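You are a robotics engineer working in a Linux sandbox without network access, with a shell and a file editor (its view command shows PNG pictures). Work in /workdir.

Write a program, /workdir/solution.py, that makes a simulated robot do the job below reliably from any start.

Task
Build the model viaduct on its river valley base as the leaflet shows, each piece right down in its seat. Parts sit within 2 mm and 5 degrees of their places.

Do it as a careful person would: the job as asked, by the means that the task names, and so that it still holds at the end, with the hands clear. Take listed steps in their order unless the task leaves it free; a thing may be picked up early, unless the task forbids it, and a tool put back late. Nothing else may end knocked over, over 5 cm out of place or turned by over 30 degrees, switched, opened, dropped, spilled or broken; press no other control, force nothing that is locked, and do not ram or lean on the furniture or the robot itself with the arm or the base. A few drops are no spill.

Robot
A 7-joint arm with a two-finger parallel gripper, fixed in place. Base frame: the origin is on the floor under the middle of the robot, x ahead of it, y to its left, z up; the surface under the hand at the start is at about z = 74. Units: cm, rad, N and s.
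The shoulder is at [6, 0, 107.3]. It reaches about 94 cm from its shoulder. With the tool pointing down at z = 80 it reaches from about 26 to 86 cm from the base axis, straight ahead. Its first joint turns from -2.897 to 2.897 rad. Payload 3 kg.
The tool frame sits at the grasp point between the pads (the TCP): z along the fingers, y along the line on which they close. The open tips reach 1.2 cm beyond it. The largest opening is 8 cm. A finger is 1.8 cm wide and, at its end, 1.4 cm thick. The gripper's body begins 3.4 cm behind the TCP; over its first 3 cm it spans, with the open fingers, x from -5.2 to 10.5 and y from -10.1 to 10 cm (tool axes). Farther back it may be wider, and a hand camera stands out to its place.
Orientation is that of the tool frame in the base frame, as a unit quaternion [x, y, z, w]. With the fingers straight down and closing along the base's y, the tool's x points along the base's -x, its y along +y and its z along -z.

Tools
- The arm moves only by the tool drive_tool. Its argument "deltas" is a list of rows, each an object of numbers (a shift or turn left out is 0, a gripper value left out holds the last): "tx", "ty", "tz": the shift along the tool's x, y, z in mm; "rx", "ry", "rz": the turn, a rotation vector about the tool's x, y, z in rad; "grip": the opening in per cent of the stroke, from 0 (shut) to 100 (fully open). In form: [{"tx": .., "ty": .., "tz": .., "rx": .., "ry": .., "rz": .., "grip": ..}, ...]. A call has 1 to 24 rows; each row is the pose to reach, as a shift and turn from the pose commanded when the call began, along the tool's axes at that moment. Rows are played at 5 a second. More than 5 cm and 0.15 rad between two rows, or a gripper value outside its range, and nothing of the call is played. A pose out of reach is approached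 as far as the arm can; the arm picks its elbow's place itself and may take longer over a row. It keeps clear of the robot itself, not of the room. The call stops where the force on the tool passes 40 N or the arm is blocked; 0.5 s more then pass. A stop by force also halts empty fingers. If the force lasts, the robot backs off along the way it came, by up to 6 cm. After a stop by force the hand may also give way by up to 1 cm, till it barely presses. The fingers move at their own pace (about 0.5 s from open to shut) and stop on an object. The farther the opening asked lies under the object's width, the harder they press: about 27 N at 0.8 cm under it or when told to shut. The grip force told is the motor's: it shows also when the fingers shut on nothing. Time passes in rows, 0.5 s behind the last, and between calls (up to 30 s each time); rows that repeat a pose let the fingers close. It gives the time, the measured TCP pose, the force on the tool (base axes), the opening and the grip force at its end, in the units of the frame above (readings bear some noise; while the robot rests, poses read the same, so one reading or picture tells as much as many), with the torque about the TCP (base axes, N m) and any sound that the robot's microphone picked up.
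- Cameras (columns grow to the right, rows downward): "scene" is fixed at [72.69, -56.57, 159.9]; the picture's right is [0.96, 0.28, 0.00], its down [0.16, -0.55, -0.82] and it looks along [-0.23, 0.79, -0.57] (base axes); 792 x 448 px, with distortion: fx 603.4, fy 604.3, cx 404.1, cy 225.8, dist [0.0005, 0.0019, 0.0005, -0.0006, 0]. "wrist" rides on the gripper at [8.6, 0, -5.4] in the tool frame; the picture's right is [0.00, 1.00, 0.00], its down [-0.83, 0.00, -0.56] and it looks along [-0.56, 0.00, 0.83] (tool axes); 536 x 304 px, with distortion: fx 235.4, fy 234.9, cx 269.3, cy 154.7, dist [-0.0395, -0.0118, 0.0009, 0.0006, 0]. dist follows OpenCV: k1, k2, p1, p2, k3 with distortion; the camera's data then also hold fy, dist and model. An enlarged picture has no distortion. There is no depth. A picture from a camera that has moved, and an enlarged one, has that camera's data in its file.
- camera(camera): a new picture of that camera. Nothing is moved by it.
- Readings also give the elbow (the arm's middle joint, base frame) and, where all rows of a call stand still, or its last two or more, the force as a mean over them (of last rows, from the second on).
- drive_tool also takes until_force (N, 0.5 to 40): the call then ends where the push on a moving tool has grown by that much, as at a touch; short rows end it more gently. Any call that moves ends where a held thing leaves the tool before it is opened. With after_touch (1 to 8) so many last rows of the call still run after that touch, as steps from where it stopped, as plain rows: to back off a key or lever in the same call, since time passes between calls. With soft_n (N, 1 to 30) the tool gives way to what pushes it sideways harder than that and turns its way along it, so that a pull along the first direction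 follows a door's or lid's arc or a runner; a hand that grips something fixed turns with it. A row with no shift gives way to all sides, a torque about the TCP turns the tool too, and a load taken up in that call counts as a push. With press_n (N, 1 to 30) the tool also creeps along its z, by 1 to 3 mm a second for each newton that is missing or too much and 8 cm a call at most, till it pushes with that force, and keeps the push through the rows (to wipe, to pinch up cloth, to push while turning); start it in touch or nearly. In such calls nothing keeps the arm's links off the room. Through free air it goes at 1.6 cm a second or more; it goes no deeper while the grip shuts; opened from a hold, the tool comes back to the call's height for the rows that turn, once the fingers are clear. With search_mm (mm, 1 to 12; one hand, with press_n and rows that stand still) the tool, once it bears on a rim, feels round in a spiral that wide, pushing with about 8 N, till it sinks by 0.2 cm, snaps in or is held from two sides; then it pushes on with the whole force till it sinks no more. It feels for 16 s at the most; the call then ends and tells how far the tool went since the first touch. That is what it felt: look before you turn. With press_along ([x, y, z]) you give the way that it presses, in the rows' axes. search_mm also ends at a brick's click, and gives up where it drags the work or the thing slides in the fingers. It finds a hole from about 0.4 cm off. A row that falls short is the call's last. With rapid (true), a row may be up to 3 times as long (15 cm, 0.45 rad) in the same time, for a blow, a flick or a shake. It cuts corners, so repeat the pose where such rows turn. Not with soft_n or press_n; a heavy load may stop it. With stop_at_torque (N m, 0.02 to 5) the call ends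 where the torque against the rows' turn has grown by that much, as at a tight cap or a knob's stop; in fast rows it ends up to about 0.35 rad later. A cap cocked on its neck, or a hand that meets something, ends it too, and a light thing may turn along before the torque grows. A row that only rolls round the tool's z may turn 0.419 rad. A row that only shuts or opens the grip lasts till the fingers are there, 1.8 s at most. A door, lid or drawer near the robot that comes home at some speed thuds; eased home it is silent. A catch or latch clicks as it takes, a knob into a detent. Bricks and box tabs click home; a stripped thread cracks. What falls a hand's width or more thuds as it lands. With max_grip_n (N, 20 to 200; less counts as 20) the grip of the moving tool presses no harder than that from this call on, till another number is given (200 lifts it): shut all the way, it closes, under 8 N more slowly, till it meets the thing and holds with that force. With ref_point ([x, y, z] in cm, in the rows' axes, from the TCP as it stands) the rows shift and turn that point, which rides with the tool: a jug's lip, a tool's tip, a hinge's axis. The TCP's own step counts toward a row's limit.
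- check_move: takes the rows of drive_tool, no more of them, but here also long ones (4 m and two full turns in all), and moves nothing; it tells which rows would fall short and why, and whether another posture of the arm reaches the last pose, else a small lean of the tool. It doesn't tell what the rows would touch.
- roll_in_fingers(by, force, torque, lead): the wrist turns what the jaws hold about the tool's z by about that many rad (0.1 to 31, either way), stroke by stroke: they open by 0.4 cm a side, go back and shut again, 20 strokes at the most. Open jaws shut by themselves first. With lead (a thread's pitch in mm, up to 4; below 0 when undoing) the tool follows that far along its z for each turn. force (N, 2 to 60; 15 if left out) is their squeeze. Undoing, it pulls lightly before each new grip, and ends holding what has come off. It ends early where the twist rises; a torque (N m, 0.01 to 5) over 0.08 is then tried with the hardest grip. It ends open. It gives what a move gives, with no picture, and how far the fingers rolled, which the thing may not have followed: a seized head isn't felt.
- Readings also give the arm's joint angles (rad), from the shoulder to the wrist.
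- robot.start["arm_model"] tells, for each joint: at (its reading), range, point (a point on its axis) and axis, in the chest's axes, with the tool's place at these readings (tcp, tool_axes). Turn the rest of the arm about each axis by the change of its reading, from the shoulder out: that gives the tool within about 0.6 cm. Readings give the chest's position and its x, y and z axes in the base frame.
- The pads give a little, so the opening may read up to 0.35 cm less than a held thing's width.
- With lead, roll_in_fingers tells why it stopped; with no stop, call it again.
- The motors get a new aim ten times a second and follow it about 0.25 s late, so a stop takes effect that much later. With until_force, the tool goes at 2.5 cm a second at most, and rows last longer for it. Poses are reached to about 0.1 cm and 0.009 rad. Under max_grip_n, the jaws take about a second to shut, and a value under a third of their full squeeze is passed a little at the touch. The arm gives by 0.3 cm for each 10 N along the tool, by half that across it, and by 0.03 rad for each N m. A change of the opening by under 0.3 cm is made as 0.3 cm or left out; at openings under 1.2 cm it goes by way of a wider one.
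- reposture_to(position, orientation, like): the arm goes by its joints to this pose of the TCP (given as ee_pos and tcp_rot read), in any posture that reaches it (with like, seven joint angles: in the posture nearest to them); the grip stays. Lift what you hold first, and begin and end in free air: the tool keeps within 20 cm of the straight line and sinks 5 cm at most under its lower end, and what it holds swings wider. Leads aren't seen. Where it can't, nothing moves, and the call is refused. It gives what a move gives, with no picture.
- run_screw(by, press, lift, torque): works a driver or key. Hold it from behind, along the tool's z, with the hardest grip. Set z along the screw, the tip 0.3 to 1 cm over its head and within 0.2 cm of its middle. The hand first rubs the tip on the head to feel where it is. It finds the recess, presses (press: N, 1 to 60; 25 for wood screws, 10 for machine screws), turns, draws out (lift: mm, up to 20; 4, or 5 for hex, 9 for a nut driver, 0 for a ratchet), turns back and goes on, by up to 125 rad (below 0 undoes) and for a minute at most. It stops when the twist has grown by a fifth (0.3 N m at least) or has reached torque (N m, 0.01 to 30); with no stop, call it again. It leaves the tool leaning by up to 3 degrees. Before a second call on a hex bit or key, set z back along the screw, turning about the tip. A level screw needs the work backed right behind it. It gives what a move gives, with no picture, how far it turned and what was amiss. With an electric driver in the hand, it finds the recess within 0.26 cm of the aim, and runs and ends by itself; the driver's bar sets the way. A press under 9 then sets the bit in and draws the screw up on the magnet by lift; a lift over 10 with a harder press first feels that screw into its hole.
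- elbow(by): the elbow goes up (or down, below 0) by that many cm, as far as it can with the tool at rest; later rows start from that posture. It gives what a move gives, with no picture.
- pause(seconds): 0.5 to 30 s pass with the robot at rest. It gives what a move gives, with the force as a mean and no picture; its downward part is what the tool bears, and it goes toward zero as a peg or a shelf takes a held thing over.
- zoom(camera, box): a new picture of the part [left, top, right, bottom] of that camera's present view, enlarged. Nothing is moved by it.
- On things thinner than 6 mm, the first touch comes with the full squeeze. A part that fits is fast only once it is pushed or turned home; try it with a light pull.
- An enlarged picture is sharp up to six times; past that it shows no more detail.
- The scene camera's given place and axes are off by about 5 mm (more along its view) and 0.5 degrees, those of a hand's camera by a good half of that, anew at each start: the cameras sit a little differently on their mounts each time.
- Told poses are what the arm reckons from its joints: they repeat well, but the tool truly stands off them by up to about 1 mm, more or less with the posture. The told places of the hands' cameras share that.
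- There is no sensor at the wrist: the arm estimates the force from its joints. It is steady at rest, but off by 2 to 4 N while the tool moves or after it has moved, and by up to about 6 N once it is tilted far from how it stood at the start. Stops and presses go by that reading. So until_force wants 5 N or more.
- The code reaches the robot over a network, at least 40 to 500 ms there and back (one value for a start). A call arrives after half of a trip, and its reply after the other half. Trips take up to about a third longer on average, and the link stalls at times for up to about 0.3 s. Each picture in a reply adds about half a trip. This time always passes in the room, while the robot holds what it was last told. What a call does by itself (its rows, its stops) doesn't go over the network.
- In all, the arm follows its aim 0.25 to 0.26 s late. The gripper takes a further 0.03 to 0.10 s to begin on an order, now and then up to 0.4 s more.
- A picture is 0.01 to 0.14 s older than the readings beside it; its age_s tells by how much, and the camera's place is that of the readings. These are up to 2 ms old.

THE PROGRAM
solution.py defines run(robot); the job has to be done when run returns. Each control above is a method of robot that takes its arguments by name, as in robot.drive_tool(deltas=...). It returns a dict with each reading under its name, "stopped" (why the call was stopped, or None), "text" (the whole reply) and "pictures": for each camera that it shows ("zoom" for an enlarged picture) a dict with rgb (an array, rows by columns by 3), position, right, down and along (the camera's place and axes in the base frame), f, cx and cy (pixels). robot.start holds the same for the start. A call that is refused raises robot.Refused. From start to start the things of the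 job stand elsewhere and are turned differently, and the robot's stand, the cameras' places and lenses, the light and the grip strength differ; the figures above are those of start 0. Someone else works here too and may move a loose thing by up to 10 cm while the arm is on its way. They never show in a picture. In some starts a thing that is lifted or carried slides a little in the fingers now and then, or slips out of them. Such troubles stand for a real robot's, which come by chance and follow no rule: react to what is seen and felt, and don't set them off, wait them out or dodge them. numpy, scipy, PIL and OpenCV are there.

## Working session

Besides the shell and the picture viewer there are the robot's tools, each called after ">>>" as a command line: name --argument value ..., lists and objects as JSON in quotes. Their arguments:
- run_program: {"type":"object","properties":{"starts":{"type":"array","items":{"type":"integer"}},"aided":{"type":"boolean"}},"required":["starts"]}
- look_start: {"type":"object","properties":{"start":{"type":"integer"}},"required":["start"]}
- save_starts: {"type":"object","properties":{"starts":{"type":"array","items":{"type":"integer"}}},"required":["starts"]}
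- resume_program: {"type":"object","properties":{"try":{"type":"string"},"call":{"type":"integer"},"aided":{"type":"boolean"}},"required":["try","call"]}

Start 0 reads:
clock: 0.0
ee_pos: [21.88, 44.33, 108.18]
tcp_rot: [0.0, 1.0, 0.0, 0.0]
contact_force: [0.0, 0.0, 0.0]
wrist_torque: [0.0, 0.0, 0.0]
finger_gap: 8.0
gripper_force: 0.1
joint angles: [1.216, -0.237, 0.01, 2.306, 0.002, 1.073, 1.223]
elbow: [6.1, 0.6, 140.0]
chest position: [-0.01, 0.02, 107.31]
chest axes: [[1.0, 0.0, 0.0], [0.0, 1.0, 0.0], [0.0, 0.0, 1.0]]
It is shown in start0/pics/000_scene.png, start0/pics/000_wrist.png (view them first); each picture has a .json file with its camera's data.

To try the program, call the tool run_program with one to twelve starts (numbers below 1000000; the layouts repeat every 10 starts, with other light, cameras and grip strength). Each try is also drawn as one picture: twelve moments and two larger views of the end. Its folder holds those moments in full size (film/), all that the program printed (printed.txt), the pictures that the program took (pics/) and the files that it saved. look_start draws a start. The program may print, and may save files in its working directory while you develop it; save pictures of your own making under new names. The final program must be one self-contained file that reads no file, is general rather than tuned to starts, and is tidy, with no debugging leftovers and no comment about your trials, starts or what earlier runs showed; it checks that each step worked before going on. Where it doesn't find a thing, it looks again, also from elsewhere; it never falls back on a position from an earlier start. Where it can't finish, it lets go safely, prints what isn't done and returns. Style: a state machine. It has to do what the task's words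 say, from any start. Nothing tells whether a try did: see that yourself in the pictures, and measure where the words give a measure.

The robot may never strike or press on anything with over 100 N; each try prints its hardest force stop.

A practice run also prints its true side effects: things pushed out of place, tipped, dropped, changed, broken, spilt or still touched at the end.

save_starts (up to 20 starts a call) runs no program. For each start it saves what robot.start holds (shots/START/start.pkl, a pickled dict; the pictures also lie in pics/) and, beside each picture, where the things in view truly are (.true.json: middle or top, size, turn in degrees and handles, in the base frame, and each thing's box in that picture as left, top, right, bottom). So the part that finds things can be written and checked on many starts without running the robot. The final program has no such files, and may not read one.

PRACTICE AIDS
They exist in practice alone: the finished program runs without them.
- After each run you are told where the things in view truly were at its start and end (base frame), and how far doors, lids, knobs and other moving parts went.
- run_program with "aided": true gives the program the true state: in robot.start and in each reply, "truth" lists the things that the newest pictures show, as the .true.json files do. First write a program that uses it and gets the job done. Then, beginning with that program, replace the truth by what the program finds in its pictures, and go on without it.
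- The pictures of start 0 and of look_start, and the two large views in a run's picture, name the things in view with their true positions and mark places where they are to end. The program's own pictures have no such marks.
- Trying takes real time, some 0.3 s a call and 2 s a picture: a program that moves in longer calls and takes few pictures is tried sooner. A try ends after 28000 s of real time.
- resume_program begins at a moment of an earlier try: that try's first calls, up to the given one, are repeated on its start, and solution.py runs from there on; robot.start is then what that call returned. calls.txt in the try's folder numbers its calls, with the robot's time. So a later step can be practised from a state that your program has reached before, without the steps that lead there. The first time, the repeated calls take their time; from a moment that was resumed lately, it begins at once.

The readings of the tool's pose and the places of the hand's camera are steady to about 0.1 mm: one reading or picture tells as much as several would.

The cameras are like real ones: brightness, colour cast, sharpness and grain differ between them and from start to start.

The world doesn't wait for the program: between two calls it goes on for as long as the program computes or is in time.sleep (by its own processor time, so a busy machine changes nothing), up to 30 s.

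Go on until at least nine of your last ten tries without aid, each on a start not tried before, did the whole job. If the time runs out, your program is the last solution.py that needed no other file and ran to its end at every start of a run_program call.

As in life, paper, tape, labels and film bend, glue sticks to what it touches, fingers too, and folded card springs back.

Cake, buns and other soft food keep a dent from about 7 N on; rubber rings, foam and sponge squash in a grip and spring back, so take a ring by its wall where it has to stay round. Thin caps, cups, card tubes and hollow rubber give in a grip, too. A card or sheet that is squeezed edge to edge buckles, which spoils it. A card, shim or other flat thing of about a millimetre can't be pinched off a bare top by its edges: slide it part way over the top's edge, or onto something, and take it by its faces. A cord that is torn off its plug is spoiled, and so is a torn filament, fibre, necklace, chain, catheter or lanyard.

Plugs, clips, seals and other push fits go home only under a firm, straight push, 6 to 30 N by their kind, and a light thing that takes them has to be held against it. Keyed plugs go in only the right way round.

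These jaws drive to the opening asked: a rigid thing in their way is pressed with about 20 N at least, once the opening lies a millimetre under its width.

```bash
cd /workdir; ls -laR . | head -50; cat start0/pics/*.json; nproc; free -g; python3 -V
```

```text
.:
total 16
drwxr-xr-x  4 agent agent 4096 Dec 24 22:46 .
drwxr-xr-x 22 root  root  4096 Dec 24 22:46 ..
drwxr-xr-x  2 agent agent 4096 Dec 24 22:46 pics
drwxr-xr-x  3 agent agent 4096 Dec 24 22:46 start0

./pics:
total 8
drwxr-xr-x 2 agent agent 4096 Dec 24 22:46 .
drwxr-xr-x 4 agent agent 4096 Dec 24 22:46 ..

./start0:
total 12
drwxr-xr-x 3 agent agent 4096 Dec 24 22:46 .
drwxr-xr-x 4 agent agent 4096 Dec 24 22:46 ..
drwxr-xr-x 2 agent agent 4096 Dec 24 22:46 pics

./start0/pics:
total 828
drwxr-xr-x 2 agent agent   4096 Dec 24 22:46 .
drwxr-xr-x 3 agent agent   4096 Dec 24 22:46 ..
-rw-r--r-- 1 agent agent    271 Jan  1  1970 000_scene.json
-rw-r--r-- 1 agent agent 562917 Jan  1  1970 000_scene.png
-rw-r--r-- 1 agent agent    272 Jan  1  1970 000_wrist.json
-rw-r--r-- 1 agent agent 263180 Jan  1  1970 000_wrist.png
{"position": [72.69, -56.57, 159.9], "right": [0.959, 0.2834, 0.0], "down": [0.1623, -0.549, -0.8199], "along": [-0.2324, 0.7863, -0.5725], "f": 603.4, "cx": 404.1, "cy": 225.8, "fy": 604.3, "dist": [0.0005, 0.0019, 0.0005, -0.0006, 0], "model": "radial", "age_s": 0.053}{"position": [13.28, 44.33, 113.59], "right": [0.0007, 1.0, -0.0006], "down": [0.827, -0.0003, 0.5623], "along": [0.5623, -0.0008, -0.827], "f": 235.4, "cx": 269.3, "cy": 154.7, "fy": 234.9, "dist": [-0.0395, -0.0118, 0.0009, 0.0006, 0], "model": "radial", "age_s": 0.025}2
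               total        used        free      shared  buff/cache   available
Mem:               3           0           3           0           0           3
Swap:              0           0           0
Python 3.13.15
```

View /workdir/start0/pics/000_scene.png

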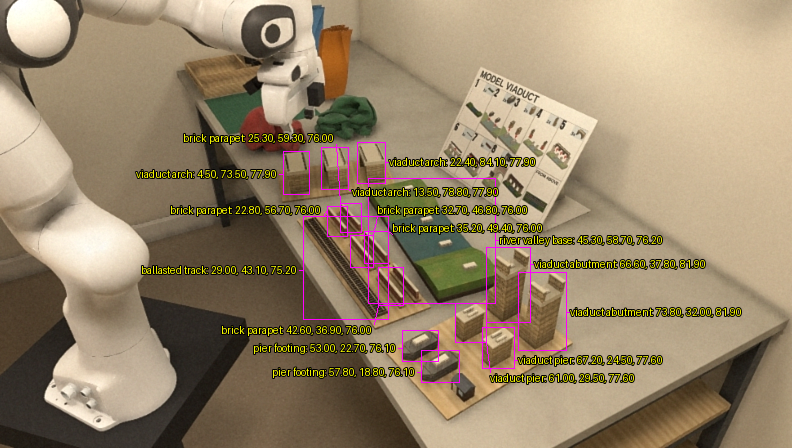

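View /workdir/start0/pics/000_wrist.png

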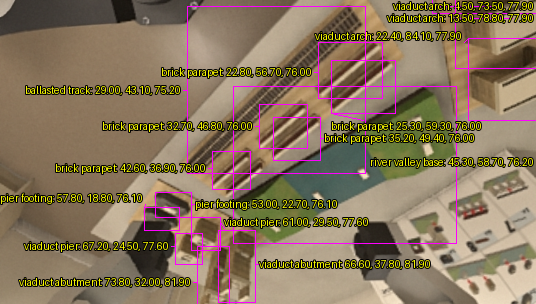

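>>> save_starts --starts '[0,1,2,3,4,5,6,7,8,9]'

```text
shots/0: start.pkl, pics/000_scene.true.json, pics/000_wrist.true.json
shots/1: start.pkl, pics/000_scene.true.json, pics/000_wrist.true.json
shots/2: start.pkl, pics/000_scene.true.json, pics/000_wrist.true.json
shots/3: start.pkl, pics/000_scene.true.json, pics/000_wrist.true.json
shots/4: start.pkl, pics/000_scene.true.json, pics/000_wrist.true.json
shots/5: start.pkl, pics/000_scene.true.json, pics/000_wrist.true.json
shots/6: start.pkl, pics/000_scene.true.json, pics/000_wrist.true.json
shots/7: start.pkl, pics/000_scene.true.json, pics/000_wrist.true.json
shots/8: start.pkl, pics/000_scene.true.json, pics/000_wrist.true.json
shots/9: start.pkl, pics/000_scene.true.json, pics/000_wrist.true.json
```

```bash
cd /workdir; ls -R shots/0; cat shots/0/pics/000_scene.true.json; echo; python3 -c "
import pickle
s=pickle.load(open('shots/0/start.pkl','rb'))
for k,v in s.items():
    if k=='pictures':
        for c,p in v.items():
            print(c,{kk:(vv.shape if kk=='rgb' else vv) for kk,vv in p.items()})
    else: print(k,v)
"; pip list 2>/dev/null
```

```text
shots/0:
pics
start.pkl

shots/0/pics:
000_scene.json
000_scene.png
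000_scene.true.json
000_wrist.json
000_wrist.png
000_wrist.true.json
{"time_s": 0.0, "things": [{"name": "river valley base", "centre": [45.3, 58.7, 76.2], "size": [44.0, 15.0, 4.4], "yaw": -52.0, "tilt": 0, "foot_top_z": [74.0, 78.4], "box": [368, 178, 495, 303]}, {"name": "pier footing", "centre": [53.0, 22.7, 76.1], "size": [3.2, 8.6, 3.0], "yaw": -39.0, "tilt": 0, "foot_top_z": [74.6, 77.6], "box": [402, 330, 438, 361]}, {"name": "viaduct pier", "centre": [61.0, 29.5, 77.6], "size": [2.8, 5.3, 6.1], "yaw": -39.0, "tilt": 0, "foot_top_z": [74.6, 80.7], "box": [455, 303, 486, 342]}, {"name": "viaduct abutment", "centre": [66.6, 37.8, 81.9], "size": [4.7, 5.8, 14.6], "yaw": -39.0, "tilt": 0, "foot_top_z": [74.6, 89.2], "box": [486, 247, 530, 322]}, {"name": "pier footing", "centre": [57.8, 18.8, 76.1], "size": [3.2, 8.6, 3.0], "yaw": -39.0, "tilt": 0, "foot_top_z": [74.6, 77.6], "box": [421, 350, 459, 382]}, {"name": "viaduct pier", "centre": [67.2, 24.5, 77.6], "size": [2.8, 5.3, 6.1], "yaw": -39.0, "tilt": 0, "foot_top_z": [74.6, 80.7], "box": [482, 327, 514, 368]}, {"name": "viaduct abutment", "centre": [73.8, 32.0, 81.9], "size": [4.7, 5.8, 14.6], "yaw": -39.0, "tilt": 0, "foot_top_z": [74.6, 89.2], "box": [518, 272, 566, 350]}, {"name": "viaduct arch", "centre": [4.5, 73.5, 77.9], "size": [10.7, 5.8, 6.6], "yaw": -59.0, "tilt": 0, "foot_top_z": [74.6, 81.2], "box": [283, 151, 309, 194]}, {"name": "viaduct arch", "centre": [13.5, 78.8, 77.9], "size": [10.7, 5.8, 6.6], "yaw": -59.0, "tilt": 0, "foot_top_z": [74.6, 81.2], "box": [321, 147, 348, 189]}, {"name": "viaduct arch", "centre": [22.4, 84.1, 77.9], "size": [10.7, 5.8, 6.6], "yaw": -59.0, "tilt": 0, "foot_top_z": [74.6, 81.2], "box": [357, 142, 385, 183]}, {"name": "ballasted track", "centre": [29.0, 43.1, 75.2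], "size": [39.0, 3.4, 1.3], "yaw": -45.0, "tilt": 0, "foot_top_z": [74.6, 75.9], "box": [303, 216, 388, 319]}, {"name": "brick parapet", "centre": [22.8, 56.7, 76.0], "size": [10.7, 0.6, 2.8], "yaw": -45.0, "tilt": 0, "foot_top_z": [74.6, 77.4], "box": [327, 206, 347, 236]}, {"name": "brick parapet", "centre": [32.7, 46.8, 76.0], "size": [10.7, 0.6, 2.8], "yaw": -45.0, "tilt": 0, "foot_top_z": [74.6, 77.4], "box": [350, 235, 373, 267]}, {"name": "brick parapet", "centre": [42.6, 36.9, 76.0], "size": [10.7, 0.6, 2.8], "yaw": -45.0, "tilt": 0, "foot_top_z": [74.6, 77.4], "box": [378, 267, 403, 305]}, {"name": "brick parapet", "centre": [25.3, 59.3, 76.0], "size": [10.7, 0.6, 2.8], "yaw": -45.0, "tilt": 0, "foot_top_z": [74.6, 77.4], "box": [340, 203, 361, 232]}, {"name": "brick parapet", "centre": [35.2, 49.4, 76.0], "size": [10.7, 0.6, 2.8], "yaw": -45.0, "tilt": 0, "foot_top_z": [74.6, 77.4], "box": [364, 231, 388, 263]}]}
stopped None
text clock: 0.0
ee_pos: [21.88, 44.33, 108.18]
tcp_rot: [0.0, 1.0, 0.0, 0.0]
contact_force: [0.0, 0.0, 0.0]
wrist_torque: [0.0, 0.0, 0.0]
finger_gap: 8.0
gripper_force: 0.1
joint angles: [1.216, -0.237, 0.01, 2.306, 0.002, 1.073, 1.223]
elbow: [6.1, 0.6, 140.0]
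chest position: [-0.01, 0.02, 107.31]
chest axes: [[1.0, 0.0, 0.0], [0.0, 1.0, 0.0], [0.0, 0.0, 1.0]]
clock 0.0
ee_pos [21.88, 44.33, 108.18]
tcp_rot [0.0, 1.0, 0.0, 0.0]
contact_force [0.0, 0.0, 0.0]
wrist_torque [0.0, 0.0, 0.0]
finger_gap 8.0
gripper_force 0.1
joint angles [1.216, -0.237, 0.01, 2.306, 0.002, 1.073, 1.223]
elbow [6.1, 0.6, 140.0]
chest position [-0.01, 0.02, 107.31]
chest axes [[1.0, 0.0, 0.0], [0.0, 1.0, 0.0], [0.0, 0.0, 1.0]]
scene {'position': array([ 72.69, -56.57, 159.9 ]), 'right': array([0.959 , 0.2834, 0.    ]), 'down': array([ 0.1623, -0.549 , -0.8199]), 'along': array([-0.2324,  0.7863, -0.5725]), 'f': 603.4, 'cx': 404.1, 'cy': 225.8, 'fy': 604.3, 'dist': array([ 0.0005,  0.0019,  0.0005, -0.0006,  0.    ]), 'model': 'radial', 'age_s': 0.053, 'rgb': (448, 792, 3)}
wrist {'position': array([ 13.28,  44.33, 113.59]), 'right': array([ 7.e-04,  1.e+00, -6.e-04]), 'down': array([ 8.270e-01, -3.000e-04,  5.623e-01]), 'along': array([ 5.623e-01, -8.000e-04, -8.270e-01]), 'f': 235.4, 'cx': 269.3, 'cy': 154.7, 'fy': 234.9, 'dist': array([-0.0395, -0.0118,  0.0009,  0.0006,  0.    ]), 'model': 'radial', 'age_s': 0.025, 'rgb': (304, 536, 3)}
arm_model {'at': [1.21615, -0.23667, 0.00995, 2.30488, 0.00227, 1.07338, 1.22417], 'range': [[-2.86234, 2.86234], [-1.72788, 1.72788], [-2.86234, 2.86234], [0.10472, 3.03687], [-2.86234, 2.86234], [-0.57596, 3.12414], [-3.64774, 2.07694]], 'point': [[6.0, 0.0, 0.0], [6.0, 0.0, 0.0], [3.43, -6.95, 30.72], [6.14, 0.6, 32.65], [18.9, 36.06, 21.58], [18.9, 36.06, 21.58], [21.89, 44.33, 10.88]], 'axis': [[0.0, 0.0, 1.0], [-0.9378, 0.3472, 0.0], [-0.0814, -0.2198, 0.9721], [-0.9411, 0.3381, -0.0023], [0.2982, 0.8266, -0.4773], [-0.9407, 0.3392, -0.0003], [0.0002, -0.0002, -1.0]], 'slides': [False, False, False, False, False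, False, False], 'tcp': [21.89, 44.33, 0.88], 'tool_axes': [[-1.0, -0.0006, -0.0002], [-0.0006, 1.0, -0.0002], [0.0002, -0.0002, -1.0]]}
```

```bash
cd /workdir; cat > solution.py <<'E'
import numpy as np
from PIL import Image
def run(robot):
    boxes=[[430,60,610,240],[470,65,550,135],[520,90,600,160],[440,110,520,190],[500,140,580,230],[360,170,500,310],[390,240,580,420],[270,130,400,205],[290,195,430,330]]
    for i,b in enumerate(boxes):
        r=robot.zoom(camera='scene',box=b)
        p=r['pictures']['zoom']
        print(r['text'],{k:(v if k!='rgb' else v.shape) for k,v in p.items()})
        Image.fromarray(p['rgb']).save(f'z{i}.png')
E
python3 -c "
from PIL import Image
ims=[Image.open(f'shots/{i}/pics/000_scene.png') for i in range(10)]
W=Image.new('RGB',(792*2,448*3))
for i in range(6): W.paste(ims[i],((i%2)*792,(i//2)*448))
W.save('/tmp/a.png')
W=Image.new('RGB',(792*2,448*2))
for i in range(4): W.paste(ims[i+6],((i%2)*792,(i//2)*448))
W.save('/tmp/b.png')
"
```

```text
(no output)
```

>>> run_program --starts '[0]'

```text
start 0: the program ran to its end; ended at 4 s after 9 calls; force stops 0; side effects: none; picture: runs/002_start0/film.png
truly, at the start (base frame, cm): river valley base middle [45.3, 58.7, 76.2], turned -52.0 degrees; pier footing middle [53.0, 22.7, 76.1], turned -39.0 degrees; viaduct pier middle [61.0, 29.5, 77.6], turned -39.0 degrees; viaduct abutment middle [66.6, 37.8, 81.9], turned -39.0 degrees; pier footing middle [57.8, 18.8, 76.1], turned -39.0 degrees; viaduct pier middle [67.2, 24.5, 77.6], turned -39.0 degrees; viaduct abutment middle [73.8, 32.0, 81.9], turned -39.0 degrees; viaduct arch middle [4.5, 73.5, 77.9], turned -59.0 degrees; viaduct arch middle [13.5, 78.8, 77.9], turned -59.0 degrees; viaduct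 arch middle [22.4, 84.1, 77.9], turned -59.0 degrees; ballasted track middle [29.0, 43.1, 75.2], turned -45.0 degrees; brick parapet middle [22.8, 56.7, 76.0], turned -45.0 degrees; brick parapet middle [32.7, 46.8, 76.0], turned -45.0 degrees; brick parapet middle [42.6, 36.9, 76.0], turned -45.0 degrees; brick parapet middle [25.3, 59.3, 76.0], turned -45.0 degrees; brick parapet middle [35.2, 49.4, 76.0], turned -45.0 degrees
truly, at the end (base frame, cm): river valley base middle [45.3, 58.7, 76.2], turned -52.0 degrees; pier footing middle [53.0, 22.7, 76.1], turned -39.0 degrees; viaduct pier middle [61.0, 29.5, 77.6], turned -39.0 degrees; viaduct abutment middle [66.6, 37.8, 81.9], turned -39.0 degrees; pier footing middle [57.8, 18.8, 76.1], turned -39.0 degrees; viaduct pier middle [67.2, 24.5, 77.6], turned -39.0 degrees; viaduct abutment middle [73.8, 32.0, 81.9], turned -39.0 degrees; viaduct arch middle [4.5, 73.5, 77.9], turned -59.0 degrees; viaduct arch middle [13.5, 78.8, 77.9], turned -59.0 degrees; viaduct arch middle [22.4, 84.1, 77.9], turned -59.0 degrees; ballasted track middle [29.0, 43.1, 75.2], turned -45.0 degrees; brick parapet middle [22.8, 56.7, 76.0], turned -45.0 degrees; brick parapet middle [32.7, 46.8, 76.0], turned -45.0 degrees; brick parapet middle [42.6, 36.9, 76.0], turned -45.0 degrees; brick parapet middle [25.3, 59.3, 76.0], turned -45.0 degrees; brick parapet middle [35.2, 49.4, 76.0], turned -45.0 degrees
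 0.7863, -0.5725]), 'f': 1499.8, 'cx': 107.6, 'cy': 411.7, 'age_s': 0.03, 'rgb': (447, 792, 3)}
6.39 times; it has an f, cx and cy of its own {'position': array([ 72.69, -56.57, 159.9 ]), 'right': array([0.959 , 0.2834, 0.    ]), 'down': array([ 0.1623, -0.549 , -0.8199]), 'along': array([-0.2324,  0.7863, -0.5725]), 'f': 3854.5, 'cx': -281.0, 'cy': 1026.5, 'age_s': 0.034, 'rgb': (447, 792, 3)}
6.39 times; it has an f, cx and cy of its own {'position': array([ 72.69, -56.57, 159.9 ]), 'right': array([0.959 , 0.2834, 0.    ]), 'down': array([ 0.1623, -0.549 , -0.8199]), 'along': array([-0.2324,  0.7863, -0.5725]), 'f': 3854.5, 'cx': -600.4, 'cy': 867.0, 'age_s': 0.048, 'rgb': (447, 792, 3)}
5.59 times; it has an f, cx and cy of its own {'position': array([ 72.69, -56.57, 159.9 ]), 'right': array([0.959 , 0.2834, 0.    ]), 'down': array([ 0.1623, -0.549 , -0.8199]), 'along': array([-0.2324,  0.7863, -0.5725]), 'f': 3374.7, 'cx': -28.8, 'cy': 646.8, 'age_s': 0.029, 'rgb': (447, 792, 3)}
4.97 times; it has an f, cx and cy of its own {'position': array([ 72.69, -56.57, 159.9 ]), 'right': array([0.959 , 0.2834, 0.    ]), 'down': array([ 0.1623, -0.549 , -0.8199]), 'along': array([-0.2324,  0.7863, -0.5725]), 'f': 3001.1, 'cx': -280.4, 'cy': 426.3, 'age_s': 0.033, 'rgb': (447, 792, 3)}
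3.20 times; it has an f, cx and cy of its own {'position': array([ 72.69, -56.57, 159.9 ]), 'right': array([0.959 , 0.2834, 0.    ]), 'down': array([ 0.1623, -0.549 , -0.8199]), 'along': array([-0.2324,  0.7863, -0.5725]), 'f': 1929.5, 'cx': 313.1, 'cy': 178.1, 'age_s': 0.027, 'rgb': (447, 792, 3)}
2.49 times; it has an f, cx and cy of its own {'position': array([ 72.69, -56.57, 159.9 ]), 'right': array([0.959 , 0.2834, 0.    ]), 'down': array([ 0.1623, -0.549 , -0.8199]), 'along': array([-0.2324,  0.7863, -0.5725]), 'f': 1501.9, 'cx': 194.5, 'cy': -35.5, 'age_s': 0.044, 'rgb': (447, 792, 3)}
5.97 times; it has an f, cx and cy of its own {'position': array([ 72.69, -56.57, 159.9 ]), 'right': array([0.959 , 0.2834, 0.    ]), 'down': array([ 0.1623, -0.549 , -0.8199]), 'along': array([-0.2324,  0.7863, -0.5725]), 'f': 3602.6, 'cx': 808.2, 'cy': 571.2, 'age_s': 0.049, 'rgb': (447, 792, 3)}
3.32 times; it has an f, cx and cy of its own {'position': array([ 72.69, -56.57, 159.9 ]), 'right': array([0.959 , 0.2834, 0.    ]), 'down': array([ 0.1623, -0.549 , -0.8199]), 'along': array([-0.2324,  0.7863, -0.5725]), 'f': 2002.0, 'cx': 542.1, 'cy': 101.9, 'age_s': 0.026, 'rgb': (447, 792, 3)}
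```

View /tmp/a.png

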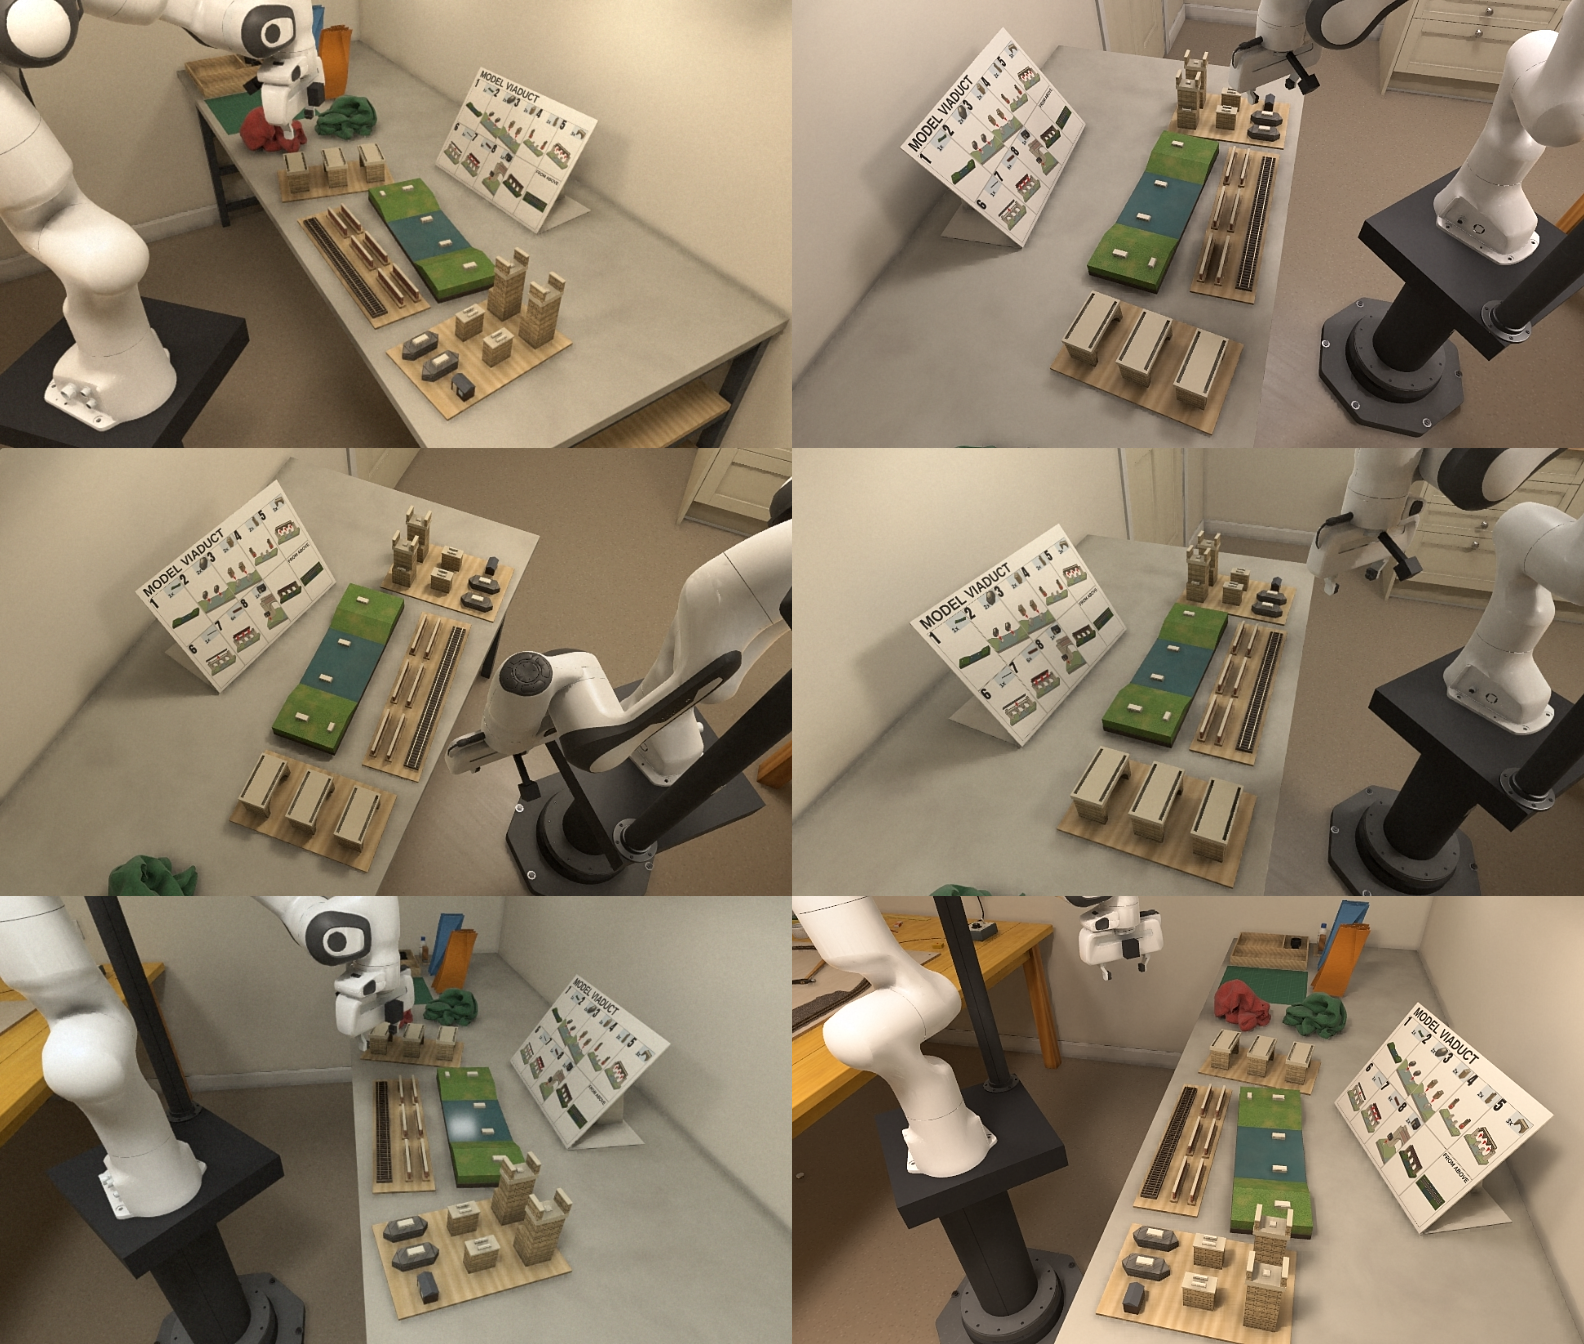

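View /tmp/b.png

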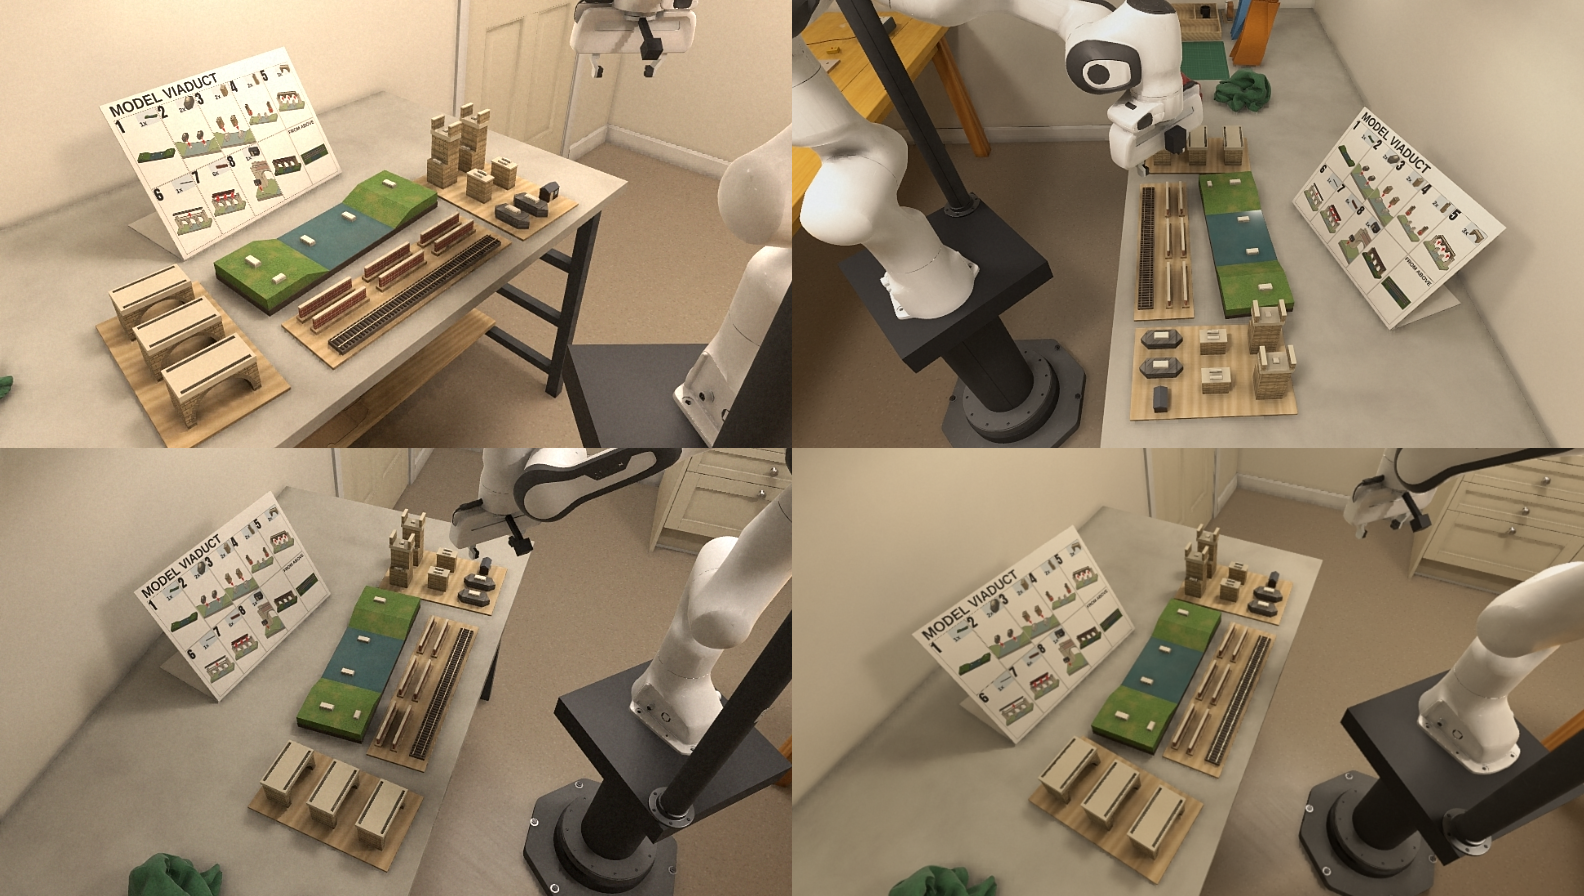

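```bash
cd /workdir; ls runs/002_start0 runs/002_start0/*; cat > solution.py <<'E'
import numpy as np
from PIL import Image
def run(robot):
    boxes=[[95,40,350,260],[105,90,235,175],[190,70,320,150],[140,160,270,250],[225,115,345,205],[415,95,580,240],[100,255,290,430],[280,205,510,360],[205,165,445,320],[480,170,580,235],[420,98,500,190]]
    for i,b in enumerate(boxes):
        r=robot.zoom(camera='scene',box=b)
        p=r['pictures']['zoom']
        Image.fromarray(p['rgb']).save(f'z{i}.png')
E
```

```text
runs/002_start0/calls.txt
runs/002_start0/film.png
runs/002_start0/printed.txt
runs/002_start0/solution.py
runs/002_start0/z0.png
runs/002_start0/z1.png
runs/002_start0/z2.png
runs/002_start0/z3.png
runs/002_start0/z4.png
runs/002_start0/z5.png
runs/002_start0/z6.png
runs/002_start0/z7.png
runs/002_start0/z8.png

runs/002_start0:
calls.txt
film
film.png
pics
printed.txt
solution.py
z0.png
z1.png
z2.png
z3.png
z4.png
z5.png
z6.png
z7.png
z8.png

runs/002_start0/film:
00_0s.png
01_0s.png
02_0s.png
03_0s.png
04_0s.png
05_0s.png
06_4s.png
07_4s.png
08_4s.png
09_4s.png
10_4s.png
11_4s.png

runs/002_start0/pics:
000_scene.json
000_scene.png
000_wrist.json
000_wrist.png
001_zoom.json
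001_zoom.png
002_zoom.json
002_zoom.png
003_zoom.json
003_zoom.png
004_zoom.json
004_zoom.png
005_zoom.json
005_zoom.png
006_zoom.json
006_zoom.png
007_zoom.json
007_zoom.png
008_zoom.json
008_zoom.png
009_zoom.json
009_zoom.png
```

>>> run_program --starts '[6]'

```text
start 6: the program ran to its end; ended at 5 s after 11 calls; force stops 0; side effects: none; picture: runs/003_start6/film.png
truly, at the start (base frame, cm): river valley base middle [44.6, 59.4, 76.2], turned -41.0 degrees; pier footing middle [49.9, 24.9, 76.1], turned -47.0 degrees; viaduct pier middle [58.8, 30.4, 77.6], turned -47.0 degrees; viaduct abutment middle [65.6, 37.8, 81.9], turned -47.0 degrees; pier footing middle [54.1, 20.3, 76.1], turned -47.0 degrees; viaduct pier middle [64.3, 24.5, 77.6], turned -47.0 degrees; viaduct abutment middle [71.9, 31.1, 81.9], turned -47.0 degrees; viaduct arch middle [6.7, 72.3, 77.9], turned -50.0 degrees; viaduct arch middle [14.6, 79.0, 77.9], turned -50.0 degrees; viaduct arch middle [22.6, 85.8, 77.9], turned -50.0 degrees; ballasted track middle [29.0, 43.1, 75.2], turned -45.0 degrees; brick parapet middle [22.8, 56.7, 76.0], turned -45.0 degrees; brick parapet middle [32.7, 46.8, 76.0], turned -45.0 degrees; brick parapet middle [42.6, 36.9, 76.0], turned -45.0 degrees; brick parapet middle [25.3, 59.3, 76.0], turned -45.0 degrees; brick parapet middle [35.2, 49.4, 76.0], turned -45.0 degrees
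truly, at the end (base frame, cm): river valley base middle [44.6, 59.4, 76.2], turned -41.0 degrees; pier footing middle [49.9, 24.9, 76.1], turned -47.0 degrees; viaduct pier middle [58.8, 30.4, 77.6], turned -47.0 degrees; viaduct abutment middle [65.6, 37.8, 81.9], turned -47.0 degrees; pier footing middle [54.1, 20.3, 76.1], turned -47.0 degrees; viaduct pier middle [64.3, 24.5, 77.6], turned -47.0 degrees; viaduct abutment middle [71.9, 31.1, 81.9], turned -47.0 degrees; viaduct arch middle [6.7, 72.3, 77.9], turned -50.0 degrees; viaduct arch middle [14.6, 79.0, 77.9], turned -50.0 degrees; viaduct arch middle [22.6, 85.8, 77.9], turned -50.0 degrees; ballasted track middle [29.0, 43.1, 75.2], turned -45.0 degrees; brick parapet middle [22.8, 56.7, 76.0], turned -45.0 degrees; brick parapet middle [32.7, 46.8, 76.0], turned -45.0 degrees; brick parapet middle [42.6, 36.9, 76.0], turned -45.0 degrees; brick parapet middle [25.3, 59.3, 76.0], turned -45.0 degrees; brick parapet middle [35.2, 49.4, 76.0], turned -45.0 degrees
```

```bash
cd /workdir; cat > mont.py <<'E'
import sys
from PIL import Image
def mont(files,out,cols=2,scale=1):
    ims=[Image.open(f).convert('RGB') for f in files]
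    if scale!=1: ims=[i.resize((int(i.width*scale),int(i.height*scale)),Image.LANCZOS) for i in ims]
    w=max(i.width for i in ims);h=max(i.height for i in ims)
    rows=(len(ims)+cols-1)//cols
    W=Image.new('RGB',(w*cols,h*rows))
    for k,i in enumerate(ims): W.paste(i,((k%cols)*w,(k//cols)*h))
    W.save(out)
if __name__=='__main__':
    mont(sys.argv[4:],sys.argv[1],int(sys.argv[2]),float(sys.argv[3]))
E
cd runs/003_start6; python3 ../../mont.py /tmp/a.png 2 1 z1.png z2.png z3.png z4.png; python3 ../../mont.py /tmp/b.png 2 1 z5.png z6.png z7.png z8.png z9.png z10.png
```

```text
(no output)
```

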